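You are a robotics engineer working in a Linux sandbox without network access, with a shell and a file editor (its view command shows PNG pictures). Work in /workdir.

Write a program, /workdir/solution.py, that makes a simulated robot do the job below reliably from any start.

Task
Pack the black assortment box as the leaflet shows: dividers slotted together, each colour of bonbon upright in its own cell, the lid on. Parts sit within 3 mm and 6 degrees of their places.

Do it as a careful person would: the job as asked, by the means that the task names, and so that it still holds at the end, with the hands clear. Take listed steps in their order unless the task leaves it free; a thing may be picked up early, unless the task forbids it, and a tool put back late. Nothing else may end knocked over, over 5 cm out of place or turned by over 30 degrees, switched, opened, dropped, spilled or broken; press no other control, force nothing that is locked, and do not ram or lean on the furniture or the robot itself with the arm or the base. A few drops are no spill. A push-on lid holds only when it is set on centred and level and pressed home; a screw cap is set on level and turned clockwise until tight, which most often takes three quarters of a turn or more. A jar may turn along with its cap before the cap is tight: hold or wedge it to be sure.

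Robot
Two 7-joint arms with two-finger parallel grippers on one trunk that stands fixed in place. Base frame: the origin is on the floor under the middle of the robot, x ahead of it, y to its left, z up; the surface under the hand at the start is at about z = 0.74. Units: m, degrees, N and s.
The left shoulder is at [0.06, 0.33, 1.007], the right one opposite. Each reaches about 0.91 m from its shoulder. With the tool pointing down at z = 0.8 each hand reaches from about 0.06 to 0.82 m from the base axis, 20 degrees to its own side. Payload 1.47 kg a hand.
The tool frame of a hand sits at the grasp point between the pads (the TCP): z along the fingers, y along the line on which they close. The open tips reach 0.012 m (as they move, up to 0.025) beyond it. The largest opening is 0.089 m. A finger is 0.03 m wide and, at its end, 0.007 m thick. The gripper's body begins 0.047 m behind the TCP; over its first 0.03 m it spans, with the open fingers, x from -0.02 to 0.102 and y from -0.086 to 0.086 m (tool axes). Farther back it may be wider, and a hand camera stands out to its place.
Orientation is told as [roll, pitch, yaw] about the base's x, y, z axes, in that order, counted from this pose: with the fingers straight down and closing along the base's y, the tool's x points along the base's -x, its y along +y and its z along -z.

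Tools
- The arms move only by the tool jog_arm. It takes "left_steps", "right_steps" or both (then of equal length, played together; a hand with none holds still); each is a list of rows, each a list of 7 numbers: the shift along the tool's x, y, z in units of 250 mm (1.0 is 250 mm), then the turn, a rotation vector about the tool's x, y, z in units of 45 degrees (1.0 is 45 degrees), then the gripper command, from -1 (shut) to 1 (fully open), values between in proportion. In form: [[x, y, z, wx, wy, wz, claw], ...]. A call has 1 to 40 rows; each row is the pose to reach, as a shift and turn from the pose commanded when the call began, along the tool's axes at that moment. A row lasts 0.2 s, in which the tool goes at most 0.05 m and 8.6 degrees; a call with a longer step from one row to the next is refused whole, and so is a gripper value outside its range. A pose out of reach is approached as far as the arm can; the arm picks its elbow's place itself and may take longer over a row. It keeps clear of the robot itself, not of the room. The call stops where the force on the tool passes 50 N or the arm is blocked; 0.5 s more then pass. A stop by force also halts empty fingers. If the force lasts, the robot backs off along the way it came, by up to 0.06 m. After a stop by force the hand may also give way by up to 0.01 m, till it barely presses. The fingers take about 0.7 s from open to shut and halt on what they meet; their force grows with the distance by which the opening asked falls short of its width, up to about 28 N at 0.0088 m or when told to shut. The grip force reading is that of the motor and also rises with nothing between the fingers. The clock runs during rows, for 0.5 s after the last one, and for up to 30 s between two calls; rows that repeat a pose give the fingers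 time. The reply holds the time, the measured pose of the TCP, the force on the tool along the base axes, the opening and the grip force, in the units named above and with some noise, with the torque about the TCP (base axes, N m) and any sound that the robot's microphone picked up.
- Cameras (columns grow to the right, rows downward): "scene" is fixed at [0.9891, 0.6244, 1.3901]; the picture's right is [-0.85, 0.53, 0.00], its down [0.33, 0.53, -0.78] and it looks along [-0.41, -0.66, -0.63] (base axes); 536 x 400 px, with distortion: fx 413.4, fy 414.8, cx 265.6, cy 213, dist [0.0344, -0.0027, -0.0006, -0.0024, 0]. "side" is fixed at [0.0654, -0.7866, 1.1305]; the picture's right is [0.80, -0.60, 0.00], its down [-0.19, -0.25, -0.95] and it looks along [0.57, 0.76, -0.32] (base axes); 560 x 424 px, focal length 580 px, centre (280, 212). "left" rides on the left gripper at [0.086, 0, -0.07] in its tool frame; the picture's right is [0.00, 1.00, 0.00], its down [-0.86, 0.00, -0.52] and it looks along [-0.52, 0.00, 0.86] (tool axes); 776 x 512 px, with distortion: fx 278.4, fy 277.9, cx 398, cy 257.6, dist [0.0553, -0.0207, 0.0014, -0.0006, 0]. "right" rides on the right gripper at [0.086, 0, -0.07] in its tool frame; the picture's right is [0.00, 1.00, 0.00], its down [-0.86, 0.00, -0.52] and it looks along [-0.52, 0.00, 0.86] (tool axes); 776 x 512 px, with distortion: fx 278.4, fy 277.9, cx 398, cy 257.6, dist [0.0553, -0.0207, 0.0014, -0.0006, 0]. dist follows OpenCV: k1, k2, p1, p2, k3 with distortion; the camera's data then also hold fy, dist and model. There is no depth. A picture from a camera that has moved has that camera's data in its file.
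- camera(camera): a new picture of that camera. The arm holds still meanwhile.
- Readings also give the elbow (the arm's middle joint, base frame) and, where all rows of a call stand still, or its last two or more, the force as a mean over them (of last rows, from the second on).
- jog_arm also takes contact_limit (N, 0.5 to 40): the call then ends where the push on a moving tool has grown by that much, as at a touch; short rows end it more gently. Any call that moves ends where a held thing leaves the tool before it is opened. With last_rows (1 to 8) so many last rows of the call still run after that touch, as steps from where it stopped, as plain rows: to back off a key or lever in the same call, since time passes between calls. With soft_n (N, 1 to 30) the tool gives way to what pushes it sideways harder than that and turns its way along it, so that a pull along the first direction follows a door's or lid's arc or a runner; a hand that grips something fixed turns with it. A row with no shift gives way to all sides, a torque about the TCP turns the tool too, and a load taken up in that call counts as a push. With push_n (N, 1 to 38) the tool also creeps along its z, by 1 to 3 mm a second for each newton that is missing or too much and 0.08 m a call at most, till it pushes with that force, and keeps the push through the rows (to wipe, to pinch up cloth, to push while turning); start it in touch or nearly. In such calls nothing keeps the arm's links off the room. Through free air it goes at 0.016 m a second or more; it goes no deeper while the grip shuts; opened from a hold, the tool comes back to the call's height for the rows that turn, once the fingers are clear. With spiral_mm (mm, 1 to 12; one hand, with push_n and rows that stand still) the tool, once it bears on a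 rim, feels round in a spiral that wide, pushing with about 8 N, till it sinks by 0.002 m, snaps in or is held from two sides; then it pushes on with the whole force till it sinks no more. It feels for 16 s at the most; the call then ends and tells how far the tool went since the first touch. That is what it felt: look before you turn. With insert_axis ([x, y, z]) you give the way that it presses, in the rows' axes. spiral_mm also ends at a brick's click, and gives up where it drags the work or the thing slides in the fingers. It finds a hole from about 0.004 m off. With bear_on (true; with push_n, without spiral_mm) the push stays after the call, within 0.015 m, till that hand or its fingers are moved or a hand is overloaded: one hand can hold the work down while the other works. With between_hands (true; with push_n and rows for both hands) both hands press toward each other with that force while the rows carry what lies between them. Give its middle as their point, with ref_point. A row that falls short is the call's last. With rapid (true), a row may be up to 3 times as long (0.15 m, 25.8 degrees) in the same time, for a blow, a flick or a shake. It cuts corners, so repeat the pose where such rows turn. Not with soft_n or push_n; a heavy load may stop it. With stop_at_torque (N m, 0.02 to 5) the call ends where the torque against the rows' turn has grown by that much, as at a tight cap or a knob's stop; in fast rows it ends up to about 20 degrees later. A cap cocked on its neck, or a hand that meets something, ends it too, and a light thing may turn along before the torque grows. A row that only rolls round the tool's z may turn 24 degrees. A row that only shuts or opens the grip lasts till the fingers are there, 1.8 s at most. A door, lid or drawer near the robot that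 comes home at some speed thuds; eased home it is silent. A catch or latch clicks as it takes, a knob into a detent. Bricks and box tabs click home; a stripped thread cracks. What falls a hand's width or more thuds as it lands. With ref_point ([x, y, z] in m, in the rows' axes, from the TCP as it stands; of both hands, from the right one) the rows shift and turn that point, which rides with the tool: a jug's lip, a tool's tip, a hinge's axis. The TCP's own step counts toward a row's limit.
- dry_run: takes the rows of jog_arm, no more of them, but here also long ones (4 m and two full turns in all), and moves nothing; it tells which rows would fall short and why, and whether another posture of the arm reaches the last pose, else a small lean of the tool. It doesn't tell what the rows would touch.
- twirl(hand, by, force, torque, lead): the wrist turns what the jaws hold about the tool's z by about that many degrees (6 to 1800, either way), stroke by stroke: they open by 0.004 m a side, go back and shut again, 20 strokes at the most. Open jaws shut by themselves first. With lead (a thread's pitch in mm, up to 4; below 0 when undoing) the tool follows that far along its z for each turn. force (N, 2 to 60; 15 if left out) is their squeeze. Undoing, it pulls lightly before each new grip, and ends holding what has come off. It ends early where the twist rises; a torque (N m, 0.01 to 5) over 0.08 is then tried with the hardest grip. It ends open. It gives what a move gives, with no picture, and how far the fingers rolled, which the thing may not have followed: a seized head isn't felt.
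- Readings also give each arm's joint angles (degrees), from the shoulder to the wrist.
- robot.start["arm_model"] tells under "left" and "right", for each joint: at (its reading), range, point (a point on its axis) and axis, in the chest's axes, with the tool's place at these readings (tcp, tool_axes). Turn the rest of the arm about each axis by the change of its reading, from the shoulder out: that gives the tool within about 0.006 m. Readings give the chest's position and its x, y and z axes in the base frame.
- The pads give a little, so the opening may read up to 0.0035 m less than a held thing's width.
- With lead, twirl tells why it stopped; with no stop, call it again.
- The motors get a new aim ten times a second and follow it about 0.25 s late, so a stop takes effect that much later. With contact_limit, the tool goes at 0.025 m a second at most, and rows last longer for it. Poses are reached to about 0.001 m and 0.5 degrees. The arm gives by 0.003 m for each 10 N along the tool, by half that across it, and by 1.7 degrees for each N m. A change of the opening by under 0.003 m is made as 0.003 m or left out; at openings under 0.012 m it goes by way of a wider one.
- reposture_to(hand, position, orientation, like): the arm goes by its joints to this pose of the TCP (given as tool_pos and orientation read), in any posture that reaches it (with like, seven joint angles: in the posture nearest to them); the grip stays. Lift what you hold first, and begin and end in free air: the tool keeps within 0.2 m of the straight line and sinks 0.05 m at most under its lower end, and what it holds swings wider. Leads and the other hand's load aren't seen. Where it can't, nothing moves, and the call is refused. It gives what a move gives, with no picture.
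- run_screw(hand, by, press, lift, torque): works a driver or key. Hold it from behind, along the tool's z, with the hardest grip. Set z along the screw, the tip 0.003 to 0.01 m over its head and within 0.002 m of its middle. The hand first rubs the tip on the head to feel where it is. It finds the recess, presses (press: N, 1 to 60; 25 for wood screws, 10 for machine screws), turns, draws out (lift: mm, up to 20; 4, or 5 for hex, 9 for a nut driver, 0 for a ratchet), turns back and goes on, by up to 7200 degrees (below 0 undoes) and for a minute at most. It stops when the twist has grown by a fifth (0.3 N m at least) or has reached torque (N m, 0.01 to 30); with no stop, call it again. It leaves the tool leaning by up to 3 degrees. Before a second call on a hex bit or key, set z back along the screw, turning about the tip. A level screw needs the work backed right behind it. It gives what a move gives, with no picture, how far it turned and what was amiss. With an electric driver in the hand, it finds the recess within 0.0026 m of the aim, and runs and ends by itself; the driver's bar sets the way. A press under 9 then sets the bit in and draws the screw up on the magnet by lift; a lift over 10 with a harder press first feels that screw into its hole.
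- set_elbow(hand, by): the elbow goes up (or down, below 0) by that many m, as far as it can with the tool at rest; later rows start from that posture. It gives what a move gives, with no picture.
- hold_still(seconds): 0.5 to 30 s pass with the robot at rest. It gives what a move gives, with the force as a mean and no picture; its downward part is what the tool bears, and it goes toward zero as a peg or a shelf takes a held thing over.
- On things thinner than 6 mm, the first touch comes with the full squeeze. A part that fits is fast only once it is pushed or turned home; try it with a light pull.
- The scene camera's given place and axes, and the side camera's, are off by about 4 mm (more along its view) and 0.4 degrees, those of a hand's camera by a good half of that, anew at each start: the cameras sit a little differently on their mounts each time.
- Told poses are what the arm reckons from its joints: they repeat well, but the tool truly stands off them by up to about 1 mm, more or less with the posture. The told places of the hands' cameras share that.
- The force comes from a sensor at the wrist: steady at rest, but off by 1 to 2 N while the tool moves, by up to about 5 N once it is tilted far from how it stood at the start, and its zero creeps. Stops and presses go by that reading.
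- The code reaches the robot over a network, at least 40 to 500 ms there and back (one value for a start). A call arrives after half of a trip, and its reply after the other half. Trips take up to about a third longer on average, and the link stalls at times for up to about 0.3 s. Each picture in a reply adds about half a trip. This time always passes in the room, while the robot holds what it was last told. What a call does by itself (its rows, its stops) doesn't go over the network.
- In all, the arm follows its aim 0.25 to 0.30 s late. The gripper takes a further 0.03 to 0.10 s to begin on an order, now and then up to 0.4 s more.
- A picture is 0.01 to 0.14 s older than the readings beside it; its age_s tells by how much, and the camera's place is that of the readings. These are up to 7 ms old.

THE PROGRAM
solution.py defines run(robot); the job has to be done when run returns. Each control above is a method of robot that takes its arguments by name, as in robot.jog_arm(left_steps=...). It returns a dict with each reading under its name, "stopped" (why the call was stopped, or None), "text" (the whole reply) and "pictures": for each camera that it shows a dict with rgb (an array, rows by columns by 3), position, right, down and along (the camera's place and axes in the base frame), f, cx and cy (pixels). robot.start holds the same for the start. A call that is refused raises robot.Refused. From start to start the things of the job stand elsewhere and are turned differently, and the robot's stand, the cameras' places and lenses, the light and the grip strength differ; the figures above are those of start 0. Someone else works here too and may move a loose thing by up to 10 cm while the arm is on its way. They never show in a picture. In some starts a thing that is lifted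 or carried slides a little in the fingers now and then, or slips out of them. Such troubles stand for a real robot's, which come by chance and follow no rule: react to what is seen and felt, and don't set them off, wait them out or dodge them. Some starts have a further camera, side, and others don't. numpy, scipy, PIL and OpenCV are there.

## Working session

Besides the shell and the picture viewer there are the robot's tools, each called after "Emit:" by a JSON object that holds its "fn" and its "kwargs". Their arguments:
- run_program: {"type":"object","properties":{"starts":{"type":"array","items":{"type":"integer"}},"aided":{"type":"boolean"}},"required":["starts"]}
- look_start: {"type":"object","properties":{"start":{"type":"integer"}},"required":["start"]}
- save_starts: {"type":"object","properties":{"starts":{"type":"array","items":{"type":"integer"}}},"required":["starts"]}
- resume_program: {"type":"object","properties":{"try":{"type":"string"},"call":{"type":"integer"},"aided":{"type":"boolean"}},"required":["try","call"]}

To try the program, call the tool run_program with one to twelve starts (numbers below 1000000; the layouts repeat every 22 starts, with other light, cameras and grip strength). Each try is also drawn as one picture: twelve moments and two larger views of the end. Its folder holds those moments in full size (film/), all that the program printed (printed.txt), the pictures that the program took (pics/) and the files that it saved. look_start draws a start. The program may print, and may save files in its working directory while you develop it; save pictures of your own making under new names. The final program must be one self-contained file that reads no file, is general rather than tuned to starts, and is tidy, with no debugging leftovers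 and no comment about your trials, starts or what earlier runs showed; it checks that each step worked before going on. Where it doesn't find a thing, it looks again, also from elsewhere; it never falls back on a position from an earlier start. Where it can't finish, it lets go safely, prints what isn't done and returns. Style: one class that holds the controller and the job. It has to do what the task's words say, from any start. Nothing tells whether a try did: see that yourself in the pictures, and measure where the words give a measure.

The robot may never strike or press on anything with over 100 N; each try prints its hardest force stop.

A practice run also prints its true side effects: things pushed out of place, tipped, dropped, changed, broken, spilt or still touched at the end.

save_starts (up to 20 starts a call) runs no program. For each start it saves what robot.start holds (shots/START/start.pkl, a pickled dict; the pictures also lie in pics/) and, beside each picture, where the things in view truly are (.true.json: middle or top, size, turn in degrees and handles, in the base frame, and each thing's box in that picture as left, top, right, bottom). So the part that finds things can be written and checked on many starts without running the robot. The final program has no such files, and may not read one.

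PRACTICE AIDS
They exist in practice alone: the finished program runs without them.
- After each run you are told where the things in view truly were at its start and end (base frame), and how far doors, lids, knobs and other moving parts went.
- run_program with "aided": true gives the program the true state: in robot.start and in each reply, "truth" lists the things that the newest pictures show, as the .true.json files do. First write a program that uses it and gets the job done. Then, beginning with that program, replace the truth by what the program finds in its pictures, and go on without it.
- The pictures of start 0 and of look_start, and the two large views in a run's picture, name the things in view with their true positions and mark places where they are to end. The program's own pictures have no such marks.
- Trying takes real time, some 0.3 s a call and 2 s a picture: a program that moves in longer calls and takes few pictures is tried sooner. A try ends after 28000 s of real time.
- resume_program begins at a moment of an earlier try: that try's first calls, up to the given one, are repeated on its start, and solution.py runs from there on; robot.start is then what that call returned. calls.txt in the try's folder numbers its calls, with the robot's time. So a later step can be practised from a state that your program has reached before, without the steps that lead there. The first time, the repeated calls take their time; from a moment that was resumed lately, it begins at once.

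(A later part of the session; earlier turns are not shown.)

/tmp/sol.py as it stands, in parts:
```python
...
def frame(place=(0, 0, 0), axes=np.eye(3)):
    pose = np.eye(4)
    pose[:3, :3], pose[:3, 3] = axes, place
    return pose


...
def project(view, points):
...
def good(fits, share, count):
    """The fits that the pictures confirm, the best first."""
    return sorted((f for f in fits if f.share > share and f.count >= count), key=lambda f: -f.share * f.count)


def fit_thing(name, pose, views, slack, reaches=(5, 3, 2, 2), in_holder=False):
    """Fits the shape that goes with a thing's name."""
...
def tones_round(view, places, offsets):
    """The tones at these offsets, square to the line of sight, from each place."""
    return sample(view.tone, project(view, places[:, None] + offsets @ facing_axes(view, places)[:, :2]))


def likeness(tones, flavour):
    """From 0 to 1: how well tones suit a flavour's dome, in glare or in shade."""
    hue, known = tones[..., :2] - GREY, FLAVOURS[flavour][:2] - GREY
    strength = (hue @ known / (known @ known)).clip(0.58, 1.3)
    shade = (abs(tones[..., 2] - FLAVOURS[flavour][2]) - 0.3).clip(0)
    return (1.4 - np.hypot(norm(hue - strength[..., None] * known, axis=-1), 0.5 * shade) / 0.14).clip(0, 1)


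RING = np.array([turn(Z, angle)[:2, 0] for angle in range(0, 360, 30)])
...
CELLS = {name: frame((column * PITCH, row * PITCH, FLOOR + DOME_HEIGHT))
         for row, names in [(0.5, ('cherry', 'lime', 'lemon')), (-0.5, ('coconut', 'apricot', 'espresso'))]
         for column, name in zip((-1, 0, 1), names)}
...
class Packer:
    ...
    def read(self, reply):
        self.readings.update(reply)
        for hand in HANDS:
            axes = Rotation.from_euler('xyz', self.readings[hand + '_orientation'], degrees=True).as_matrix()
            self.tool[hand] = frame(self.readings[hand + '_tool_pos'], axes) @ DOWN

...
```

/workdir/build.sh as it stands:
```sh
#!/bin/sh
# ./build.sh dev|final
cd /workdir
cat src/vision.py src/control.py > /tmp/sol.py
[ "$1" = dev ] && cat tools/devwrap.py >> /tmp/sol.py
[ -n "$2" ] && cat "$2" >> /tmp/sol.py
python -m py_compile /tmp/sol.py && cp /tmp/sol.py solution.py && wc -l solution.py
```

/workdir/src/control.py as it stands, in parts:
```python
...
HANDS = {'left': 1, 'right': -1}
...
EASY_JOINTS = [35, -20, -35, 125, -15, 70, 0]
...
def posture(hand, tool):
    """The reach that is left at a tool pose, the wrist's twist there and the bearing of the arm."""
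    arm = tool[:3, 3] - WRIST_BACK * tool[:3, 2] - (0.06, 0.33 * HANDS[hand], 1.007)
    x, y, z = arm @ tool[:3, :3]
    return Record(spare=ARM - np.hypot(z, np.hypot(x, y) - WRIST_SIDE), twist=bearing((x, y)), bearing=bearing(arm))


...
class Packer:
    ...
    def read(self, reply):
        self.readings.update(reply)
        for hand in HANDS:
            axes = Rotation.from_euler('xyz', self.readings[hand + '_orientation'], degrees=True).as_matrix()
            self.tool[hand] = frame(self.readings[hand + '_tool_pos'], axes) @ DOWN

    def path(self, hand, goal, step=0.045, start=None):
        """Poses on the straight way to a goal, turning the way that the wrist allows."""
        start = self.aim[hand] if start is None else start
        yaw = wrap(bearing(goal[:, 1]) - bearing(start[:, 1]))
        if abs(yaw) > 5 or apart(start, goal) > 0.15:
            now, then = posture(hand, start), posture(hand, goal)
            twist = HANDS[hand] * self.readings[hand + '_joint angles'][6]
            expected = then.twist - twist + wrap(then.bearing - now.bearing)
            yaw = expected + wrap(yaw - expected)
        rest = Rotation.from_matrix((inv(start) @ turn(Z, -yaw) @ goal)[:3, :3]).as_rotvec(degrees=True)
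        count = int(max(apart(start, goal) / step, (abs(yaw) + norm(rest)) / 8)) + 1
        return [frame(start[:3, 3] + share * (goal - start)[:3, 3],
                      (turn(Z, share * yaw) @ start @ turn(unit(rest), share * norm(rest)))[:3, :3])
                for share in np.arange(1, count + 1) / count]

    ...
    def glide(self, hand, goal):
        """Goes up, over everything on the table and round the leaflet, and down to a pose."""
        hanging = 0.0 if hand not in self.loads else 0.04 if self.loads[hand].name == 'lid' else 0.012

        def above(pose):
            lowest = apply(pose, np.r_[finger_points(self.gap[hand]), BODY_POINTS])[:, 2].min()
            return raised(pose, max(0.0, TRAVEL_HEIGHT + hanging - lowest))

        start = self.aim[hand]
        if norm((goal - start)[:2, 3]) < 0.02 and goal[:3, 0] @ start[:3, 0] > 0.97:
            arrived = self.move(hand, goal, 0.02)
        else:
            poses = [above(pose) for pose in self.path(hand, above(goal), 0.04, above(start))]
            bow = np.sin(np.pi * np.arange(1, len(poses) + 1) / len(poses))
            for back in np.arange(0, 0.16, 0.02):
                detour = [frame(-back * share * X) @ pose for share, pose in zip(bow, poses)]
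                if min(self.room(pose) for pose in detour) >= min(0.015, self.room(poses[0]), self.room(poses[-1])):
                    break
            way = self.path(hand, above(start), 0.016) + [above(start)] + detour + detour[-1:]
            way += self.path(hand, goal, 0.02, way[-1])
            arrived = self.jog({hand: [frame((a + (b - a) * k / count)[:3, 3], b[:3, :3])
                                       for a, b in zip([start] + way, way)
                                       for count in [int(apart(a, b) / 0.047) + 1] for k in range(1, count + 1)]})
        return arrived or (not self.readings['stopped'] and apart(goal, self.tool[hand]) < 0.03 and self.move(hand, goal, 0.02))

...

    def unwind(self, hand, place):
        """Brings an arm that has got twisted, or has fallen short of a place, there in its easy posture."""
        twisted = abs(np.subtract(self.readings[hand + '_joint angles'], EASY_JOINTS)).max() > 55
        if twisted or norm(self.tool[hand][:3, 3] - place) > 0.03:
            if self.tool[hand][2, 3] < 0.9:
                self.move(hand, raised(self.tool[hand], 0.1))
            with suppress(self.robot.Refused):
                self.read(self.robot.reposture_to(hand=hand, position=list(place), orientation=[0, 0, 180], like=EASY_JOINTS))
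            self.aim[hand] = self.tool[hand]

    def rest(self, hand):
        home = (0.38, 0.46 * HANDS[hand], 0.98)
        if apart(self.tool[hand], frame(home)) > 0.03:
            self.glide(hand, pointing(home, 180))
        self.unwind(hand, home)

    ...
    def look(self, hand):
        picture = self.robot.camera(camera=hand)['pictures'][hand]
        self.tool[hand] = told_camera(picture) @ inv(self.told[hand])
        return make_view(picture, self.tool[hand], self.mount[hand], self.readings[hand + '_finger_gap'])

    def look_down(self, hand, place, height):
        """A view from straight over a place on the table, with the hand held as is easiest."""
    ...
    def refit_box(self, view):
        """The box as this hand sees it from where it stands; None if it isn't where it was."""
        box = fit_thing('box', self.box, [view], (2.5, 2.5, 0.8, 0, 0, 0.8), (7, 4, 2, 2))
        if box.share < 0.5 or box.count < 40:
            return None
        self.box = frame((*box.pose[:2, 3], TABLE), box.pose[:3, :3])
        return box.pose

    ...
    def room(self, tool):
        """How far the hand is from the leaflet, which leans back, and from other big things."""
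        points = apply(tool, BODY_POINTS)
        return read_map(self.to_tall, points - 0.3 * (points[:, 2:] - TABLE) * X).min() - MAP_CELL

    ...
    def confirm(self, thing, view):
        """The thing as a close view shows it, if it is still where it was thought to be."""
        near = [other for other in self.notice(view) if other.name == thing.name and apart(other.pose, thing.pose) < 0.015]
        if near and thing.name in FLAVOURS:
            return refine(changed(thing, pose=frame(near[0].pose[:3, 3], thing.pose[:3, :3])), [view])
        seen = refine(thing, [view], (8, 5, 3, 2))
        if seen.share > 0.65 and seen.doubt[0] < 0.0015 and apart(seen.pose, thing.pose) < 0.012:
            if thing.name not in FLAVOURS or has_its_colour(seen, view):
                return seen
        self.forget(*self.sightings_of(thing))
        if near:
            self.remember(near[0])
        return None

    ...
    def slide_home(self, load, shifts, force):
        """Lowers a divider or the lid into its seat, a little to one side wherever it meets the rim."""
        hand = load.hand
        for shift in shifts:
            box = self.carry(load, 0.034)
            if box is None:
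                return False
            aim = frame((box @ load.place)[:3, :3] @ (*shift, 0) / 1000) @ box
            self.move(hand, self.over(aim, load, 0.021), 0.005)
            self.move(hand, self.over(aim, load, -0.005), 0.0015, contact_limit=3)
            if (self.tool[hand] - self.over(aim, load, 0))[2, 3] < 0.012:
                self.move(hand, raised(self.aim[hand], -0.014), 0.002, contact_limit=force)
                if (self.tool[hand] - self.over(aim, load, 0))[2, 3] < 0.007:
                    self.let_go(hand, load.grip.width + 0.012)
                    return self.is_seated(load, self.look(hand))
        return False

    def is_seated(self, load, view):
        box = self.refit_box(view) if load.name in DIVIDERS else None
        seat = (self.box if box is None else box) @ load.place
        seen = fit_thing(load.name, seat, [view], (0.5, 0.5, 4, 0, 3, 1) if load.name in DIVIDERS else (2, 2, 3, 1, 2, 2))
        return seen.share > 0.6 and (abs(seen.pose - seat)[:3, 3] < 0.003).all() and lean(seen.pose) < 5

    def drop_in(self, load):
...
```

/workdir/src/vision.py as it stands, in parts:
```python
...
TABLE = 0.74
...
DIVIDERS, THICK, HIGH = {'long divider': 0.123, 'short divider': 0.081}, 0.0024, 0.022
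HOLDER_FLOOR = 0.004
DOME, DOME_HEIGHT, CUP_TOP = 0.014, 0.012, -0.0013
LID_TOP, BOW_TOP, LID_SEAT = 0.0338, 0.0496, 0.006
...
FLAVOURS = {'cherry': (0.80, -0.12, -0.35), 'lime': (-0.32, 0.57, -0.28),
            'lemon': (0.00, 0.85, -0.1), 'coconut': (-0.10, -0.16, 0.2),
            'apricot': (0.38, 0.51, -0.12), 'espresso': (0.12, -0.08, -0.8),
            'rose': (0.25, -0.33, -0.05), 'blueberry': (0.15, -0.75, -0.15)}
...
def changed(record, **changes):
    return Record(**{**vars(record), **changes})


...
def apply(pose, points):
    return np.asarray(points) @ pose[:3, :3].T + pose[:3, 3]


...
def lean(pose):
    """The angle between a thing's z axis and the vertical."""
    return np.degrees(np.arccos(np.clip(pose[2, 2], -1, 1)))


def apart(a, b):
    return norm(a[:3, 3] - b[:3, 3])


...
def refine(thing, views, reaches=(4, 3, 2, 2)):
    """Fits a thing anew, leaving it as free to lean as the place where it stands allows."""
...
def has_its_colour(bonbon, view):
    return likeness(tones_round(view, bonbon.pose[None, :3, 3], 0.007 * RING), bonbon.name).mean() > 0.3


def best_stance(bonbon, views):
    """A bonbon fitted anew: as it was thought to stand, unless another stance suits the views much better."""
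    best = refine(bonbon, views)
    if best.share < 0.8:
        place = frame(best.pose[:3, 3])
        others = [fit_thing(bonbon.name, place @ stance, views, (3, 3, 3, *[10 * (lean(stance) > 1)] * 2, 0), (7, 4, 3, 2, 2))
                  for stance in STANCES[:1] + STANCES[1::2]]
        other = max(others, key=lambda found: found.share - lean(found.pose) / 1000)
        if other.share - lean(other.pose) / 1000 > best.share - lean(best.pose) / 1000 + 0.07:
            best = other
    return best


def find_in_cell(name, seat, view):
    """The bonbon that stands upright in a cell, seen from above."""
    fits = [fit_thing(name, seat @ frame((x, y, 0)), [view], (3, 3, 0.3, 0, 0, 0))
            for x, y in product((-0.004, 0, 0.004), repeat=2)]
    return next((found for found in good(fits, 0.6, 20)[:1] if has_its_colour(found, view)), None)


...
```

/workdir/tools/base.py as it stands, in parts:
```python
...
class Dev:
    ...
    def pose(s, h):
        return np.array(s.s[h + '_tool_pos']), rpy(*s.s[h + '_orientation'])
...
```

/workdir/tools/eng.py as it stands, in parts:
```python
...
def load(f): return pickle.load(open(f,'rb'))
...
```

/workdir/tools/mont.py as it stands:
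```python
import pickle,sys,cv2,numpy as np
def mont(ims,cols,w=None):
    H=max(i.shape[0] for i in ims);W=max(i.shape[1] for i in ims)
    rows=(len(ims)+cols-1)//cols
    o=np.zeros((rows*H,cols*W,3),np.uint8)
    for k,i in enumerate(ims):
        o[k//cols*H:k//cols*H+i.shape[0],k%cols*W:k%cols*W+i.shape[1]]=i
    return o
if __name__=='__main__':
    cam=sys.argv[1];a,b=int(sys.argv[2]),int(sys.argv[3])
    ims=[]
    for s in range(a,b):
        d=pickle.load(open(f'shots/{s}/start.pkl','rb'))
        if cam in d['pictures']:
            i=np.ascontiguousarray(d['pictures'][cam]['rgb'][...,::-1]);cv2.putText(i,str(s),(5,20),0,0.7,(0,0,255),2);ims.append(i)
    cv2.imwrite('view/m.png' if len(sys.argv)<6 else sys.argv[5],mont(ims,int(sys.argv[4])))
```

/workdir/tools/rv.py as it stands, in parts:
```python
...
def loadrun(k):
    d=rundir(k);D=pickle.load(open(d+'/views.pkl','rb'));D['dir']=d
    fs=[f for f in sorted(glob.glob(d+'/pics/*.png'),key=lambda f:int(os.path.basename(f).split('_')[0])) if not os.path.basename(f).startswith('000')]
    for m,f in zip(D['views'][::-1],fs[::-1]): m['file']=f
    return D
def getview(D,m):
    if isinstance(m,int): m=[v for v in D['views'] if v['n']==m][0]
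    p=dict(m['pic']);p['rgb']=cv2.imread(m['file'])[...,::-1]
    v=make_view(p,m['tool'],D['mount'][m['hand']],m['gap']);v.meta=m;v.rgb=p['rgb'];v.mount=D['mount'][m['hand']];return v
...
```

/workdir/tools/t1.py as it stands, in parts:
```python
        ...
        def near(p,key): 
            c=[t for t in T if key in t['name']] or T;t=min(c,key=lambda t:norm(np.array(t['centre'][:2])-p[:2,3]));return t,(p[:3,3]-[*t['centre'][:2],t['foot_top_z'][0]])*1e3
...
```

```bash
cd /workdir && awk '/== PUT apricot/{f=1} /== PUT espresso/{f=0} f' runs/014_start24/log.txt | cut -c1-420 | head -24; echo; awk '/== PUT lime/{f=1} /== PUT lemon/{f=0} f' runs/014_start37/log.txt | cut -c1-420 | head -18; echo;  awk '/== PUT coconut/{f=1} /== PUT apricot/{f=0} f' runs/014_start37/log.txt | cut -c1-330 | head -34
```

```text
== PUT apricot at call 156
   PLAN apricot [693 -146 759] lean 0 right yaw -90 tilt -0 cost 0.33 crowd 0.47 room 0.207 twist 74 spare 0.065
157 t280 park/rest l [379.2 459.8 979.6] e[-0.8 -0.2 -0.4]0.2 F[-0.6 -0.7 0.6] g29.6/0.0 q[-10 -11 -18]
158 t285 take/travel r [693.3 -146.0 830.7] e[0.3 0.1 -0.5]0.1 F[0.1 0.0 0.5] g44.5/0.0 q[164 -124 -51]
159 LOOK take r
   FIT confirm apricot [690.5 -146.8 760.1] y-0.0 l0.0 d[0.1 0.4 0.9][-0.0 -0.0 -0.0] 0.87/41 TRUE [690 -147 761] y-61 t0
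160 t288 take r [691.1 -146.5 781.9] e[0.6 0.3 -0.1]0.1 F[-0.1 0.0 0.5] g44.5/0.0 q[165 -127 -50]
161 LOOK take r
   FIT stance apricot [690.6 -146.5 760.4] y-0.0 l0.0 d[0.1 0.2 0.3][-0.0 -0.0 -0.0] 0.87/87 TRUE [690 -147 761] y-61 t0
162 t290 take/close_on/set_gap r [690.9 -146.5 781.9] e[0.3 0.2 -0.1]0.2 F[-0.2 0.0 0.3] g27.2/5.8 q[165 -127 -50]
163 t294 drop_in/carry/travel r [650.2 1.5 841.1] e[16.5 -57.6 25.3]40.7 F[0.2 0.4 -0.1] g27.2/5.7 q[175 -88 75] !! right hand out of reach, approached as far as the arm can: row 19 (row 19: joint 1 at its end (1 is at the shoulder); short by 0.003 m and 1.0 degrees)
164 t299 drop_in/carry/travel/rest r [378.5 -459.2 982.4] e[-1.5 0.8 2.4]0.5 F[0.1 0.4 0.6] g27.2/5.5 q[82 -51 39]
165 !! REPOSTURE right [23.6, -32.9, -38.8, 138.0, -21.4, 69.9, -2.9] None
166 t306 drop_in/carry/travel r [633.0 59.3 815.8] e[-0.7 0.2 0.0]0.1 F[0.1 0.2 0.4] g27.2/5.5 q[42 -16 88]
167 LOOK drop_in/carry r
   HELD apricot true-thought(tool) [-1.0 -0.3 0.1] tilt 0 vs 0
   FIT refit_box box [653.9 58.6 738.9] y-90.0 l0.0 d[-0.8 -0.6 -1.1][-0.0 -0.0 -0.3] 0.61/89 TRUE [653 59 751] y-90 t0
168 t308 drop_in r [632.3 59.1 794.0] e[-0.6 0.5 0.1]0.1 F[0.2 0.0 0.2] g27.2/5.7 q[43 -16 88]
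169 t309 drop_in/settle r [633.0 58.1 794.3] e[-0.1 -0.4 0.5]0.1 F[0.1 -0.2 0.4] g27.2/5.8 q[42 -16 88]
170 t310 drop_in/settle r [632.9 58.4 794.5] e[-0.1 -0.4 1.0]0.1 F[0.1 -0.2 0.3] g27.2/5.1 q[42 -16 88]
171 t311 drop_in/let_go/set_gap r [633.0 58.4 794.5] e[-0.0 -0.4 1.0]0.1 F[0.0 0.0 0.7] g29.9/0.1 q[42 -16 88]
172 t312 drop_in/let_go r [632.6 58.7 838.9] e[-0.5 -0.0 0.4]0.1 F[0.1 0.2 0.2] g29.9/0.1 q[42 -16 88]
173 t316 drop_in/centre_bonbons/look_down/travel r [567.6 58.7 830.5] e[-0.3 0.1 0.4]0.3 F[0.0 0.1 0.3] g29.9/0.0 q[49 -11 44]
174 LOOK drop_in/centre_bonbons/look_down r

== PUT lime at call 69
   PLAN lime [738 -241 753] lean 0 right yaw -45 tilt -16 cost 0.91 crowd 0.03 room 0.032 twist 121 spare 0.082
70 t123 take/travel r [724.4 -226.9 822.7] e[0.2 0.3 0.2]0.3 F[-0.5 -0.4 -0.3] g44.0/0.2 q[15 -4 -112]
71 LOOK take r
   FIT confirm lime [737.7 -242.4 750.7] y-0.0 l0.0 d[0.2 -0.2 -0.3][-0.0 -0.0 -0.0] 0.87/47 TRUE [738 -242 753] y-64 t0
72 t126 take r [733.4 -237.6 771.6] e[-0.0 0.5 -0.2]0.2 F[-0.3 0.3 -0.4] g44.0/0.0 q[14 -4 -112]
73 LOOK take r
   FIT stance lime [737.2 -241.5 751.9] y-0.0 l0.0 d[-0.5 0.9 1.2][0.0 0.0 -0.0] 0.83/88 TRUE [738 -242 753] y-64 t0
74 t127 take/close_on/settle r [732.7 -236.8 772.6] e[-0.2 0.4 -0.4]0.3 F[-0.5 -0.4 -0.6] g44.0/0.0 q[14 -4 -112]
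75 t128 take/close_on/set_gap r [732.8 -236.8 772.9] e[-0.1 0.4 -0.1]0.3 F[-0.5 -0.3 -0.3] g27.2/5.6 q[14 -4 -112]
76 t133 drop_in/carry/travel r [683.7 -146.3 842.1] e[6.8 -99.3 26.9]109.0 F[-0.5 -0.7 -0.6] g27.2/5.1 q[21 -14 -19] !! right hand out of reach, approached as far as the arm can: row 20 (row 20: the arm is stretched; short by 0.008 m and 8.0 degrees)
77 t137 drop_in/carry/travel/rest r [378.8 -459.4 979.2] e[-1.2 0.6 -0.8]0.2 F[-0.4 -0.2 -0.8] g27.2/5.3 q[3 -22 -12]
78 t141 drop_in/carry/travel r [677.4 -46.5 815.6] e[0.5 0.5 0.4]0.1 F[-0.6 -0.5 -0.6] g27.2/4.9 q[21 -2 85]
79 LOOK drop_in/carry r
   HELD lime true-thought(tool) [-1.2 -0.2 0.4] tilt 0 vs 0
   FIT refit_box box [654.1 -41.1 739.1] y-90.0 l0.0 d[-0.2 -0.3 -0.9][-0.0 -0.0 -0.0] 0.61/87 TRUE [654 -41 751] y-90 t0
80 t143 drop_in r [676.5 -47.1 794.7] e[-0.2 0.2 -0.6]0.1 F[-0.6 -0.6 -1.0] g27.2/5.1 q[21 -2 84]
81 t145 drop_in/let_go/set_gap r [676.5 -47.1 794.7] e[-0.1 0.1 -0.4]0.1 F[-0.7 -0.6 -0.8] g30.0/0.0 q[21 -2 84]

== PUT coconut at call 103
   PLAN coconut [741 -148 755] lean 0 right yaw -30 tilt -16 cost 0.84 crowd 0.00 room 0.040 twist 129 spare 0.069
104 t187 take/travel r [724.4 -138.4 823.7] e[0.4 -0.5 -0.4]0.2 F[-0.6 -0.4 -0.5] g43.6/0.0 q[8 16 -113]
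105 LOOK take r
   FIT confirm coconut [740.9 -146.3 754.5] y-0.0 l0.0 d[0.0 -0.0 -0.0][-0.0 -0.0 -0.0] 0.89/49 TRUE [743 -147 753] y119 t0
106 t191 take r [736.1 -142.4 775.4] e[0.4 0.9 -0.3]0.2 F[-0.6 -0.4 -0.5] g43.6/0.0 q[9 14 -113]
107 LOOK take r
   FIT stance coconut [742.5 -147.2 752.1] y-0.0 l0.0 d[1.6 -0.9 -2.4][-0.0 -0.0 -0.0] 0.76/84 TRUE [743 -147 753] y119 t0
108 t192 take/close_on/settle r [737.6 -144.4 774.0] e[0.3 -0.2 0.7]0.2 F[-0.3 -0.4 -0.2] g43.6/0.0 q[8 14 -113]
109 t193 take/close_on/set_gap r [736.8 -143.8 773.7] e[-0.6 0.5 0.2]0.4 F[-0.6 0.0 -0.4] g27.2/5.0 q[9 14 -113]
110 t196 drop_in/carry/travel r [629.5 7.0 815.7] e[-0.1 0.3 -0.1]0.3 F[-0.5 -0.3 -0.4] g27.2/5.5 q[28 12 -71]
111 LOOK drop_in/carry r
   HELD coconut true-thought(tool) [-1.0 -0.4 0.2] tilt 0 vs 0
   FIT refit_box box [653.7 -40.6 739.3] y-89.8 l0.0 d[-0.3 0.4 -0.7][0.0 -0.0 0.1] 0.45/53 TRUE [654 -41 751] y-90 t0
   !! start_afresh coconut right
   !! set_down
112 t203 start_afresh/empty/set_down/travel r [443.0 5.4 793.1] e[-0.1 0.8 0.4]0.2 F[-0.8 -0.1 0.0] g27.2/5.5 q[39 -2 76]
113 t207 start_afresh/empty/set_down r [443.4 4.7 774.1] e[0.3 0.1 2.4]0.2 F[-0.6 -0.1 -0.1] g27.2/4.8 q[41 -4 74] stopped in row 15 (right hand): the force on the tool changed by as much as was asked; the commanded pose now lies on the row's line, as far along as the tool got
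114 t208 start_afresh/empty/let_go/set_gap r [443.4 4.7 774.0] e[0.0 0.0 -0.1]0.0 F[-0.7 -0.3 -0.3] g44.4/0.1 q[41 -4 74]
115 t209 start_afresh/empty/let_go r [448.7 -5.4 817.1] e[-0.6 0.0 -0.4]0.1 F[-0.5 -0.3 -0.8] g44.4/0.1 q[40 -6 76]
   !! search coconut
116 t213 start_afresh/search/look_down/park/rest r [377.9 -459.6 981.3] e[-2.1 0.4 1.3]0.3 F[-0.4 -0.4 -0.7] g44.4/0.0 q[18 -34 -6]
117 t217 start_afresh/search/look_down/travel l [347.1 -40.9 880.5] e[-1.6 -0.5 0.4]0.3 F[0.3 -0.1 0.3] g14.0/0.0 q[50 6 71]
118 LOOK start_afresh/search/look_down l
119 t220 start_afresh/search/look_down/travel l [418.2 29.8 880.2] e[-0.5 0.2 0.1]0.3 F[0.3 -0.2 0.2] g14.0/0.1 q[43 -0 57]
120 LOOK start_afresh/search/look_down l
   FIT refit_box box [654.0 -41.0 740.0] y-89.9 l0.0 d[0.0 0.0 0.0][0.0 -0.0 0.0] 0.00/0 TRUE [654 -41 751] y-90 t0
   PLAN coconut [440 11 754] lean 0 left yaw -165 tilt -0 cost -0.32 crowd 0.00 room 0.264 twist 55 spare 0.228
121 t222 take/travel l [439.0 11.6 825.8] e[-1.2 0.2 0.1]0.3 F[0.2 -0.1 0.2] g44.0/0.1 q[44 -4 54]
122 LOOK take l
   FIT confirm coconut [441.5 11.7 755.9] y0.0 l0.0 d[-0.0 -0.0 -0.1][-0.0 0.0 0.0] 1.00/49 TRUE [440 11 753] y-91 t0
123 t225 take l [441.0 11.2 778.1] e[-0.5 -0.5 0.2]0.1 F[0.2 -0.3 0.3] g44.0/0.1 q[43 -3 54]
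124 LOOK take l
   FIT stance coconut [439.8 11.1 751.6] y-0.0 l0.0 d[-1.7 -0.6 -4.3][0.0 0.0 -0.0] 0.73/74 TRUE [440 11 753] y-91 t0
```

```bash
cd /workdir && cat tools/rv.py; grep -n 'CELL none' -B4 runs/014_start37/log.txt runs/014_start24/log.txt | grep LOOK; python - <<'E'
import pickle
d=pickle.load(open('shots/0/start.pkl','rb'))
for h in ('left','right'):
    print(h, d['arm_model'][h])
E
```

```text
import sys,pickle,glob,os
sys.path.insert(0,'/workdir/tools')
exec(open('/workdir/src/vision.py').read()+open('/workdir/src/control.py').read())
from mont import mont
np.set_printoptions(precision=4,suppress=True,linewidth=200)
def rundir(k): return glob.glob(f'/workdir/runs/{int(k):03d}_*')[0] if isinstance(k,int) else '/workdir/runs/'+k
def loadrun(k):
    d=rundir(k);D=pickle.load(open(d+'/views.pkl','rb'));D['dir']=d
    fs=[f for f in sorted(glob.glob(d+'/pics/*.png'),key=lambda f:int(os.path.basename(f).split('_')[0])) if not os.path.basename(f).startswith('000')]
    for m,f in zip(D['views'][::-1],fs[::-1]): m['file']=f
    return D
def getview(D,m):
    if isinstance(m,int): m=[v for v in D['views'] if v['n']==m][0]
    p=dict(m['pic']);p['rgb']=cv2.imread(m['file'])[...,::-1]
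    v=make_view(p,m['tool'],D['mount'][m['hand']],m['gap']);v.meta=m;v.rgb=p['rgb'];v.mount=D['mount'][m['hand']];return v
def overlay(v,P,crop=None,sc=2,im=None,col=(0,255,0)):
    if im is None: im=cv2.resize(np.ascontiguousarray(v.rgb[...,::-1]),None,fx=sc,fy=sc,interpolation=cv2.INTER_CUBIC)
    for u,w in project(v,P): cv2.circle(im,(int(round((u+.5)*sc-.5)),int(round((w+.5)*sc-.5))),1,col,-1)
    return im if crop is None else im[crop[1]*sc:crop[3]*sc,crop[0]*sc:crop[2]*sc]
def mapimg(D):
    im=np.zeros(D['to_tall'].shape+(3,),np.uint8)+200;im[D['to_low']==0]=(120,120,120);im[D['to_tall']==0]=(0,0,160)
    for s in D['sightings']:
        c=((s.pose[:2,3]-AREA[0])/MAP_CELL).round().astype(int);cv2.circle(im,(int(c[1]),int(c[0])),3,(0,160,0) if s.name in FLAVOURS else (200,0,0),-1)
    return np.ascontiguousarray(im[::-1,::-1])
runs/014_start37/log.txt-251-160 LOOK drop_in/centre_bonbons/look_down r
runs/014_start24/log.txt-297-188 LOOK drop_in/centre_bonbons/look_down l
left {'at': [58.38, -10.54, -28.22, 112.76, -5.08, 76.65, -148.33], 'range': [[-175.0, 175.0], [-116.0, 118.0], [-175.0, 175.0], [-3.0, 181.0], [-175.0, 175.0], [-95.0, 178.0], [-175.0, 175.0]], 'point': [[0.06, 0.33, 0.0], [0.06, 0.33, 0.0], [0.0319, 0.3757, 0.2881], [0.0769, 0.35, 0.2965], [0.3791, 0.1711, 0.2923], [0.3791, 0.1711, 0.2923], [0.4436, 0.1312, 0.1952]], 'axis': [[0.0, 0.0, -1.0], [0.8515, 0.5243, 0.0], [0.096, -0.1558, -0.9831], [0.5065, 0.8579, -0.0865], [-0.8273, 0.5118, 0.2317], [0.526, 0.8505, -0.0004], [0.0009, -0.0001, 1.0]], 'slides': [False, False, False, False, False, False, False], 'tcp': [0.4435, 0.1312, 0.0454], 'tool_axes': [[-1.0, 0.0011, 0.0009], [0.0011, 1.0, 0.0001], [-0.0009, 0.0001, -1.0]]}
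right {'at': [80.79, -29.77, -49.6, 126.26, -23.05, 75.32, -138.65], 'range': [[-175.0, 175.0], [-116.0, 118.0], [-175.0, 175.0], [-3.0, 181.0], [-175.0, 175.0], [-95.0, 178.0], [-175.0, 175.0]], 'point': [[0.06, -0.33, 0.0], [0.06, -0.33, 0.0], [0.0367, -0.4736, 0.2543], [0.0809, -0.4509, 0.2712], [0.3631, -0.2427, 0.2533], [0.3631, -0.2427, 0.2533], [0.4201, -0.1925, 0.1563]], 'axis': [[0.0, 0.0, 1.0], [-0.9871, 0.16, 0.0], [-0.0795, -0.4902, 0.868], [-0.5339, 0.7562, 0.3782], [0.7258, 0.6394, -0.2538], [-0.6611, 0.7503, -0.0006], [0.0002, -0.0007, -1.0]], 'slides': [False, False, False, False, False, False, False], 'tcp': [0.4202, -0.1926, 0.0065], 'tool_axes': [[-1.0, -0.0007, -0.0002], [-0.0007, 1.0, -0.0007], [0.0002, -0.0007, -1.0]]}
```

```bash
cd /workdir && cat tools/mont.py; cat > /tmp/c.py <<'E'
exec(open('/workdir/tools/rv.py').read())
ims=[]
for r in ('014_start37','014_start24','014_start11'):
    D=loadrun(r)
    vs=[m for m in D['views'] if 'centre_bonbons' in m['who']]
    esp=[m for m in vs if 'drop_in' in m['who']][-2:]+[m for m in vs if 'drop_in' not in m['who']][:1]
    for m in esp:
        v=getview(D,m); c=project(v,m['box'][:3,3]).astype(int)
        im=cv2.resize(np.ascontiguousarray(v.rgb[...,::-1]),None,fx=2,fy=2,interpolation=cv2.INTER_CUBIC)
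        im=cv2.copyMakeBorder(im,400,400,400,400,0)
        ims.append(im[400+2*c[1]-250:400+2*c[1]+250,400+2*c[0]-280:400+2*c[0]+280])
cv2.imwrite('view/a.png',np.vstack([np.hstack(ims[k:k+3]) for k in (0,3,6)]))
E
python /tmp/c.py
```

```text
import pickle,sys,cv2,numpy as np
def mont(ims,cols,w=None):
    H=max(i.shape[0] for i in ims);W=max(i.shape[1] for i in ims)
    rows=(len(ims)+cols-1)//cols
    o=np.zeros((rows*H,cols*W,3),np.uint8)
    for k,i in enumerate(ims):
        o[k//cols*H:k//cols*H+i.shape[0],k%cols*W:k%cols*W+i.shape[1]]=i
    return o
if __name__=='__main__':
    cam=sys.argv[1];a,b=int(sys.argv[2]),int(sys.argv[3])
    ims=[]
    for s in range(a,b):
        d=pickle.load(open(f'shots/{s}/start.pkl','rb'))
        if cam in d['pictures']:
            i=np.ascontiguousarray(d['pictures'][cam]['rgb'][...,::-1]);cv2.putText(i,str(s),(5,20),0,0.7,(0,0,255),2);ims.append(i)
    cv2.imwrite('view/m.png' if len(sys.argv)<6 else sys.argv[5],mont(ims,int(sys.argv[4])))
```

View /workdir/view/a.png

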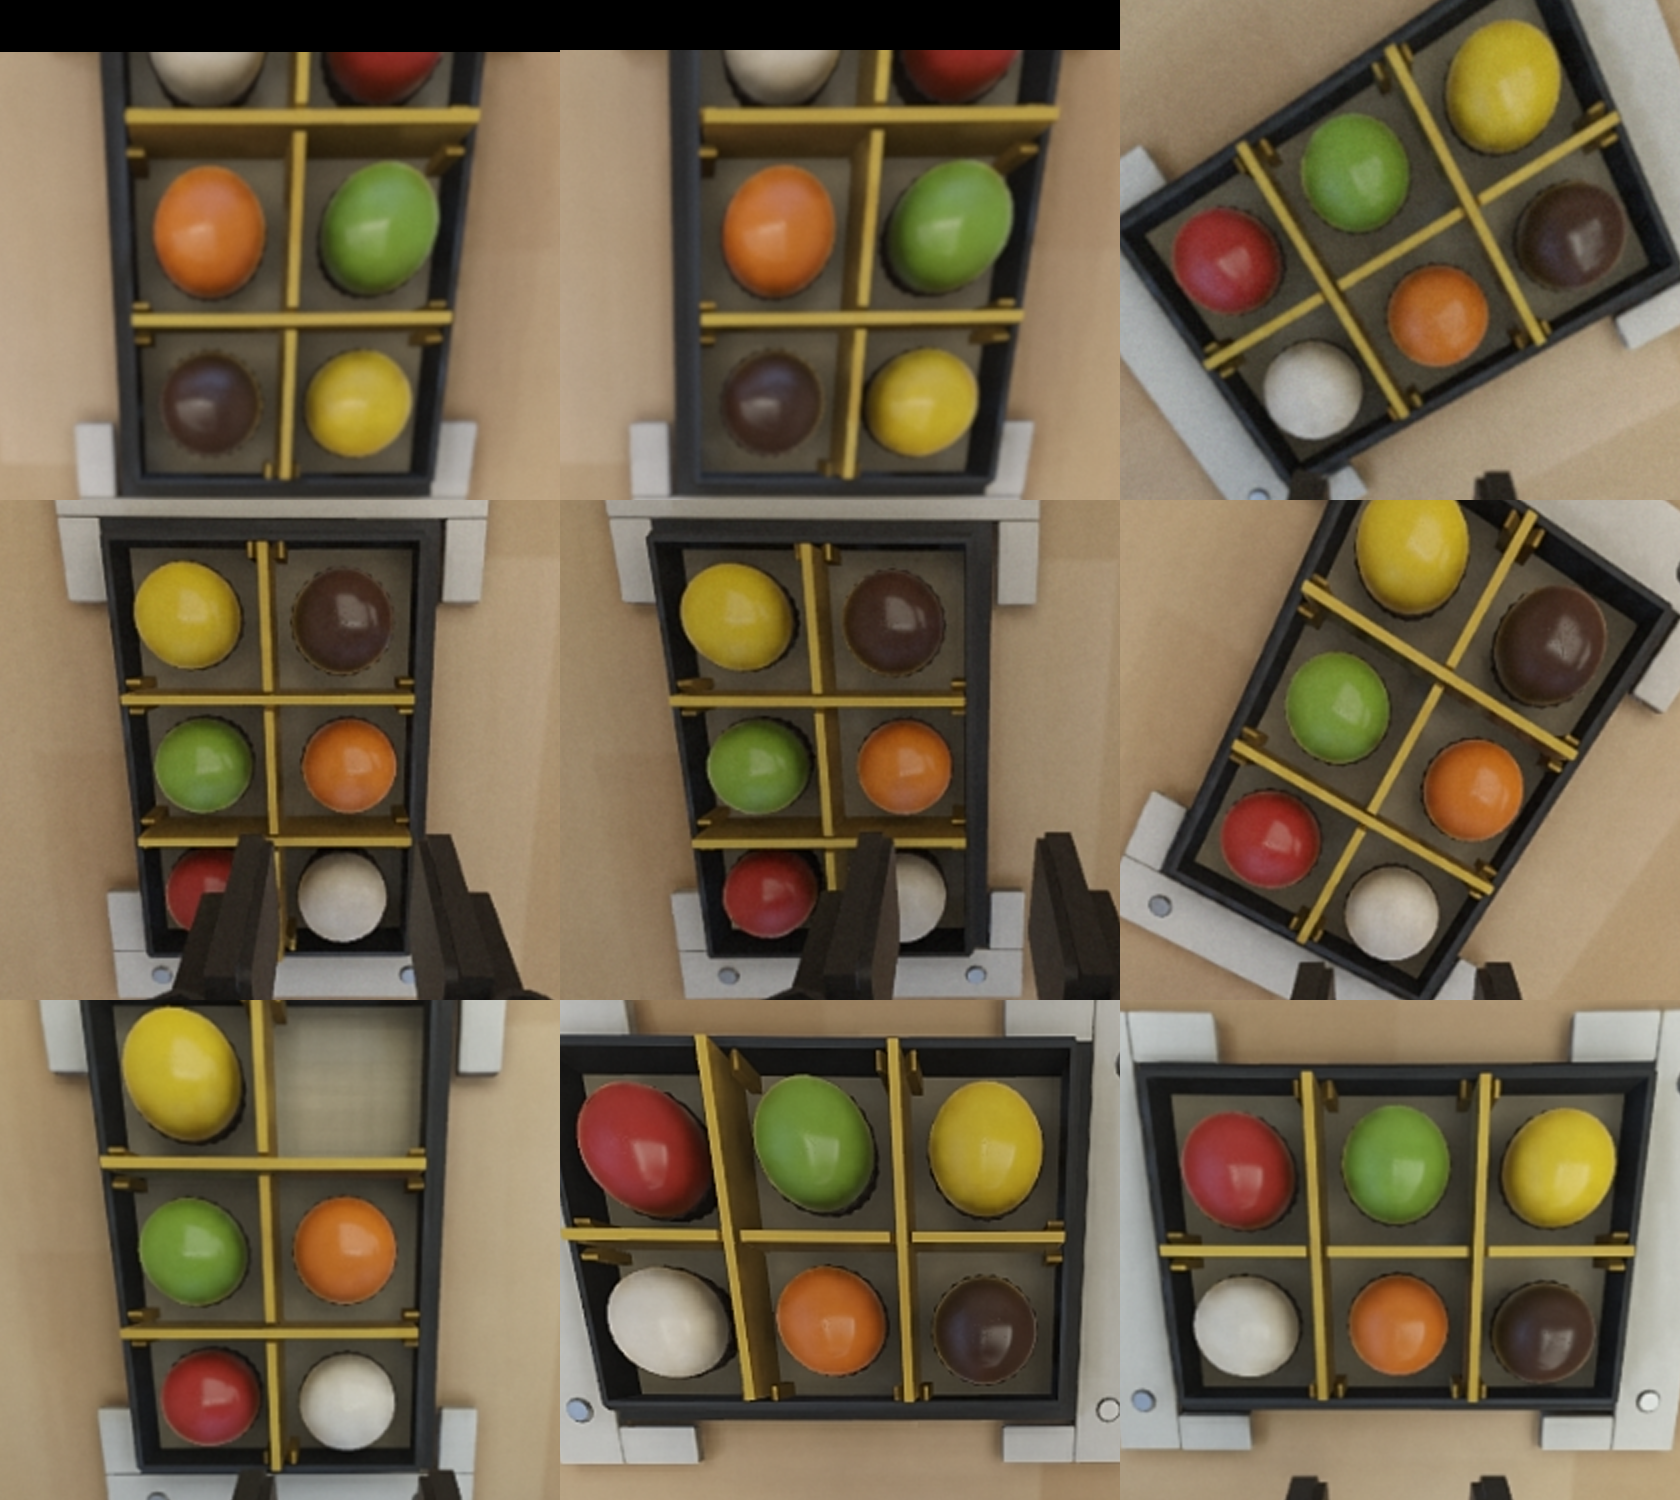

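```bash
cd /workdir && cat > /tmp/c.py <<'E'
exec(open('/workdir/tools/rv.py').read())
for r in ('014_start37','014_start24','014_start11'):
    D=loadrun(r)
    vs=[m for m in D['views'] if 'centre_bonbons' in m['who']]
    esp=[m for m in vs if 'drop_in' in m['who']][-2:]+[m for m in vs if 'drop_in' not in m['who']][:1]
    for m in esp:
        v=getview(D,m); box=fit_thing('box',m['box'],[v],(2.5,2.5,.8,0,0,.8),(7,4,2,2)).pose
        out=[]
        for name in CELLS:
            seat=box@CELLS[name]
            fits = [fit_thing(name, seat @ frame((x, y, 0)), [v], (3, 3, 0.3, 0, 0, 0)) for x, y in product((-0.004, 0, 0.004), repeat=2)]
            f=good(fits,-1,0)[0]
            l=[likeness(tones_round(v, f.pose[None, :3, 3], rr * RING), name).mean() for rr in (.007,.011)]
            out.append(f'{name[:3]} {f.share:.2f}/{f.count} {l[0]:.2f} {l[1]:.2f}')
        print(r,m['n'],' | '.join(out))
E
python /tmp/c.py
```

```text
014_start37 160 che 0.33/9 0.08 0.08 | lim 0.59/24 0.91 0.89 | lem 0.70/26 1.00 1.00 | coc 0.62/16 0.36 0.14 | apr 0.81/30 0.81 0.75 | esp 0.56/20 0.76 0.90
014_start37 162 che 0.27/7 0.03 0.08 | lim 0.42/19 0.90 0.76 | lem 0.72/31 1.00 0.90 | coc 0.63/17 0.37 0.16 | apr 0.79/31 0.79 0.70 | esp 0.81/25 0.75 0.87
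014_start37 165 che 0.73/30 0.60 0.50 | lim 0.89/24 0.94 0.95 | lem 0.78/32 1.00 1.00 | coc 0.59/23 1.00 0.84 | apr 1.00/31 0.86 0.78 | esp 0.77/24 0.86 0.45
014_start24 188 che 0.42/8 0.21 0.17 | lim 0.76/31 0.97 0.75 | lem 0.89/32 1.00 0.80 | coc 0.70/33 0.95 0.65 | apr 0.83/29 0.74 0.47 | esp 0.56/20 0.93 0.51
014_start24 190 che 0.39/13 0.61 0.32 | lim 0.56/25 0.95 0.67 | lem 0.79/34 1.00 0.75 | coc 0.89/24 0.56 0.40 | apr 0.71/27 0.71 0.40 | esp 0.77/27 0.97 0.65
014_start24 192 che 0.73/27 0.75 0.43 | lim 0.97/28 0.98 0.94 | lem 0.78/32 1.00 1.00 | coc 0.95/37 1.00 0.86 | apr 1.00/27 0.89 0.60 | esp 0.74/23 0.88 0.49
014_start11 145 che 0.76/31 0.77 0.50 | lim 0.81/30 1.00 0.96 | lem 0.73/30 1.00 0.96 | coc 0.87/33 1.00 0.94 | apr 1.00/36 0.93 0.61 | esp 0.34/10 0.00 0.07
014_start11 160 che 0.47/22 0.68 0.45 | lim 0.70/31 0.91 0.91 | lem 0.81/30 1.00 0.96 | coc 0.62/29 0.98 0.74 | apr 0.81/30 0.90 0.85 | esp 0.61/22 0.73 0.78
014_start11 163 che 0.72/28 0.69 0.52 | lim 1.00/29 0.85 0.96 | lem 0.74/29 1.00 1.00 | coc 0.74/31 1.00 0.89 | apr 1.00/31 0.79 0.86 | esp 0.68/21 0.79 0.55
```

```bash
cd /workdir && python - <<'E'
import re
p='src/control.py'; s=open(p).read()
def rep(a,b,n=1):
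    global s
    assert s.count(a)==n,(a,s.count(a)); s=s.replace(a,b)
rep('''                    return self.is_seated(load, self.look(hand))
        return False

    def is_seated(self, load, view):
        box = self.refit_box(view) if load.name in DIVIDERS else None
        seat = (self.box if box is None else box) @ load.place
        seen = fit_thing(load.name, seat, [view], (0.5, 0.5, 4, 0, 3, 1) if load.name in DIVIDERS else (2, 2, 3, 1, 2, 2))
        return seen.share > 0.6 and (abs(seen.pose - seat)[:3, 3] < 0.003).all() and lean(seen.pose) < 5
''','''                    return self.is_seated(load)
        return False

    def is_seated(self, load):
        """Whether a divider, seen from over its side, or the lid lies in its seat."""
        seat = self.box @ load.place
        if load.name == 'lid':
            seen = fit_thing('lid', seat, [self.look(load.hand)], (2, 2, 3, 1, 2, 2))
        else:
            aside = min(apply(seat, [-0.03 * Y, 0.03 * Y]), key=lambda place: place[0] + norm(place - self.box[:3, 3]))
            view = self.look_down(load.hand, aside, 0.18)
            box = self.refit_box(view)
            seat = seat if box is None else box @ load.place
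            seen = fit_thing(load.name, seat, [view], (0.7, 0.7, 3, 0, 3, 1))
        return seen.share > 0.5 and (abs(seen.pose - seat)[:3, 3] < 0.004).all() and lean(seen.pose) < 5
''')
rep('''        if near and thing.name in FLAVOURS:
            return refine(changed(thing, pose=frame(near[0].pose[:3, 3], thing.pose[:3, :3])), [view])
        seen = refine(thing, [view], (8, 5, 3, 2))
        if seen.share > 0.65 and seen.doubt[0] < 0.0015 and apart(seen.pose, thing.pose) < 0.012:
            if thing.name not in FLAVOURS or has_its_colour(seen, view):
                return seen
''','''        seen = refine(thing, [view], (8, 5, 3, 2))
        if thing.name in FLAVOURS:
            seen = near[0] if near else best_stance(seen, [view])
            if seen.share > 0.55 and apart(seen.pose, thing.pose) < 0.015 and (near or has_its_colour(seen, view)):
                return changed(seen, pose=frame(seen.pose[:3, 3], thing.pose[:3, :3]))
        elif seen.share > 0.65 and seen.doubt[0] < 0.0015 and apart(seen.pose, thing.pose) < 0.012:
            return seen
''')
rep('''        twisted = abs(np.subtract(self.readings[hand + '_joint angles'], EASY_JOINTS)).max() > 55
        if twisted or''','''        if self.twist_of(hand).max() > 55 or''')
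rep('''    def unwind(self, hand, place):''','''    def twist_of(self, hand):
        return abs(np.subtract(self.readings[hand + '_joint angles'], EASY_JOINTS))

    def unwind(self, hand, place):''')
rep('''        for hand in HANDS:
            if hand != but:
                self.rest(hand)
''','''        """Rests the hands; one that is needed next only if its shoulder has got twisted."""
        for hand in HANDS:
            if hand != but or self.twist_of(hand)[:3].max() > 75:
                self.rest(hand)
''')
rep('''        start = self.aim[hand]
        if norm((goal - start)[:2, 3]) < 0.02''','''        def leeway(pose):
            return min(self.room(pose), posture(hand, pose).spare)

        start = self.aim[hand]
        if norm((goal - start)[:2, 3]) < 0.02''')
rep('''                if min(self.room(pose) for pose in detour) >= min(0.015, self.room(poses[0]), self.room(poses[-1])):
''','''                if min(map(leeway, detour)) >= min(0.015, leeway(poses[0]), leeway(poses[-1])) - 0.002:
''')
rep("if box.share < 0.5 or box.count < 40:","if box.share < 0.33 or box.count < 30:")
open(p,'w').write(s)
p='src/vision.py'; s=open(p).read()
rep("good(fits, 0.6, 20)[:1] if has_its_colour","good(fits, 0.4, 14)[:1] if has_its_colour")
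rep('''            best = other
    return best
''','''            best = other
    for level in (TABLE + DOME_HEIGHT, TABLE + SLAB + DOME_HEIGHT):
        if lean(best.pose) < 1 and abs(best.pose[2, 3] - level) < 0.0035:
            best = fit_thing(best.name, frame((*best.pose[:2, 3], level)), views, (3, 3, 0.3, 0, 0, 0), (4, 3, 2, 2))
    return best
''')
rep("HOLDER_FLOOR = 0.004\n","HOLDER_FLOOR, SLAB = 0.004, 0.008\n")
open(p,'w').write(s)
E
cat > /tmp/c.py <<'E'
exec(open('/workdir/tools/rv.py').read())
# stance with the level prior against the truth (truth rounded to 1 mm)
for r in ('014_start37','014_start24','014_start11','014_start3'):
    D=loadrun(r); V=D['views']
    for a,b in zip(V,V[1:]):
        if a['who']=='take' and b['who']=='take' and b['n']==a['n']+2 and 0.04<b['gap']<0.046:
            T=[t for t in b['truth'] if 'bonbon' in t['name']]
            if not T: continue
            t=min(T,key=lambda t:norm(t['centre']-b['tool'][:3,3])); name=t['name'].split()[0]
            vs=[getview(D,a),getview(D,b)]
            c=np.array(t['centre'])-.001*Z
            th=Record(name=name,pose=frame(c+(.001,.001,.002)),in_holder=False)
            f0=refine(th,vs); f=best_stance(th,vs)
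            print(r,name,t['tilt'],((f0.pose[:3,3]-c)*1e3).round(1),f'{f0.share:.2f}',((f.pose[:3,3]-c)*1e3).round(1),f'{f.share:.2f} lean {lean(f.pose):.0f}')
E
python /tmp/c.py
```

```text
014_start37 cherry 0 [ 0.9 -0.4  0.4] 0.87 [ 0.6 -0.4  0.1] 0.87 lean 0
014_start37 lime 0 [-0.8  0.5 -0.1] 0.83 [-0.9  0.6 -0. ] 0.83 lean 0
014_start37 lemon 0 [ 0.7 -0.1  0.1] 0.88 [ 0.7 -0.1  0. ] 0.86 lean 0
014_start37 coconut 0 [-0.4 -0.3  0.1] 0.76 [-0.4 -0.3  0. ] 0.76 lean 0
014_start37 coconut 0 [-0.3  0.1 -0.5] 0.73 [-0.   0.2 -0.1] 0.74 lean 0
014_start37 apricot 0 [ 0.6 -0.5  0.2] 0.88 [ 0.6 -0.4  0.1] 0.87 lean 0
014_start37 espresso 0 [0.4 0.4 0.2] 0.80 [0.3 0.4 0.1] 0.80 lean 0
014_start24 cherry 0 [ 0.5 -0.7  0.3] 0.84 [ 0.4 -0.6  0.1] 0.84 lean 0
014_start24 lime 0 [ 1.2 -0.7  0.4] 0.87 [ 1.  -0.7  0.1] 0.86 lean 0
014_start24 lemon 0 [0.7 0.  0.5] 0.82 [0.7 0.2 0.2] 0.81 lean 0
014_start24 coconut 0 [1.5 0.1 3. ] 0.93 [0.7 0.3 0.2] 0.81 lean 0
014_start24 apricot 0 [0.6 0.5 0.4] 0.87 [0.6 0.3 0.1] 0.88 lean 0
014_start24 espresso 0 [1.2 0.3 1.7] 0.89 [0.5 0.1 0.2] 0.72 lean 0
014_start11 cherry 0 [ 0.7 -0.1 -0.3] 0.82 [ 0.8 -0.2 -0.1] 0.82 lean 0
014_start11 lime 0 [ 0.6  1.2 -0.8] 0.84 [ 0.7  0.4 -0.2] 0.86 lean 0
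014_start11 lemon 0 [-0.  -1.2  0.9] 0.91 [-0.1 -0.9  0.4] 0.90 lean 0
014_start11 coconut 0 [0.4 0.1 1.7] 0.78 [ 1.   0.7 -0.1] 0.69 lean 0
014_start11 apricot 0 [ 0.   0.3 -0.5] 0.89 [-0.   0.1 -0.2] 0.90 lean 0
014_start11 espresso 0 [ 1.  -0.4  1.4] 0.89 [ 0.4 -0.   0.4] 0.85 lean 0
014_start3 cherry 0 [-0.5 -2.6  2.7] 0.67 [-0.7 -2.4  2.4] 0.75 lean 2
014_start3 lime 0 [ 0.4 -0.8  0.4] 0.89 [ 0.2 -0.7  0.2] 0.89 lean 0
014_start3 lemon 0 [ 0.6  0.6 -0.4] 0.89 [ 0.7  0.6 -0.1] 0.89 lean 0
```

```bash
cd /workdir && sed -i 's/if lean(best.pose) < 1 and abs(best.pose\[2, 3\] - level)/if lean(best.pose) < 8 and abs(best.pose[2, 3] - level)/' src/vision.py && ./build.sh dev
```

```text
1376 solution.py
```

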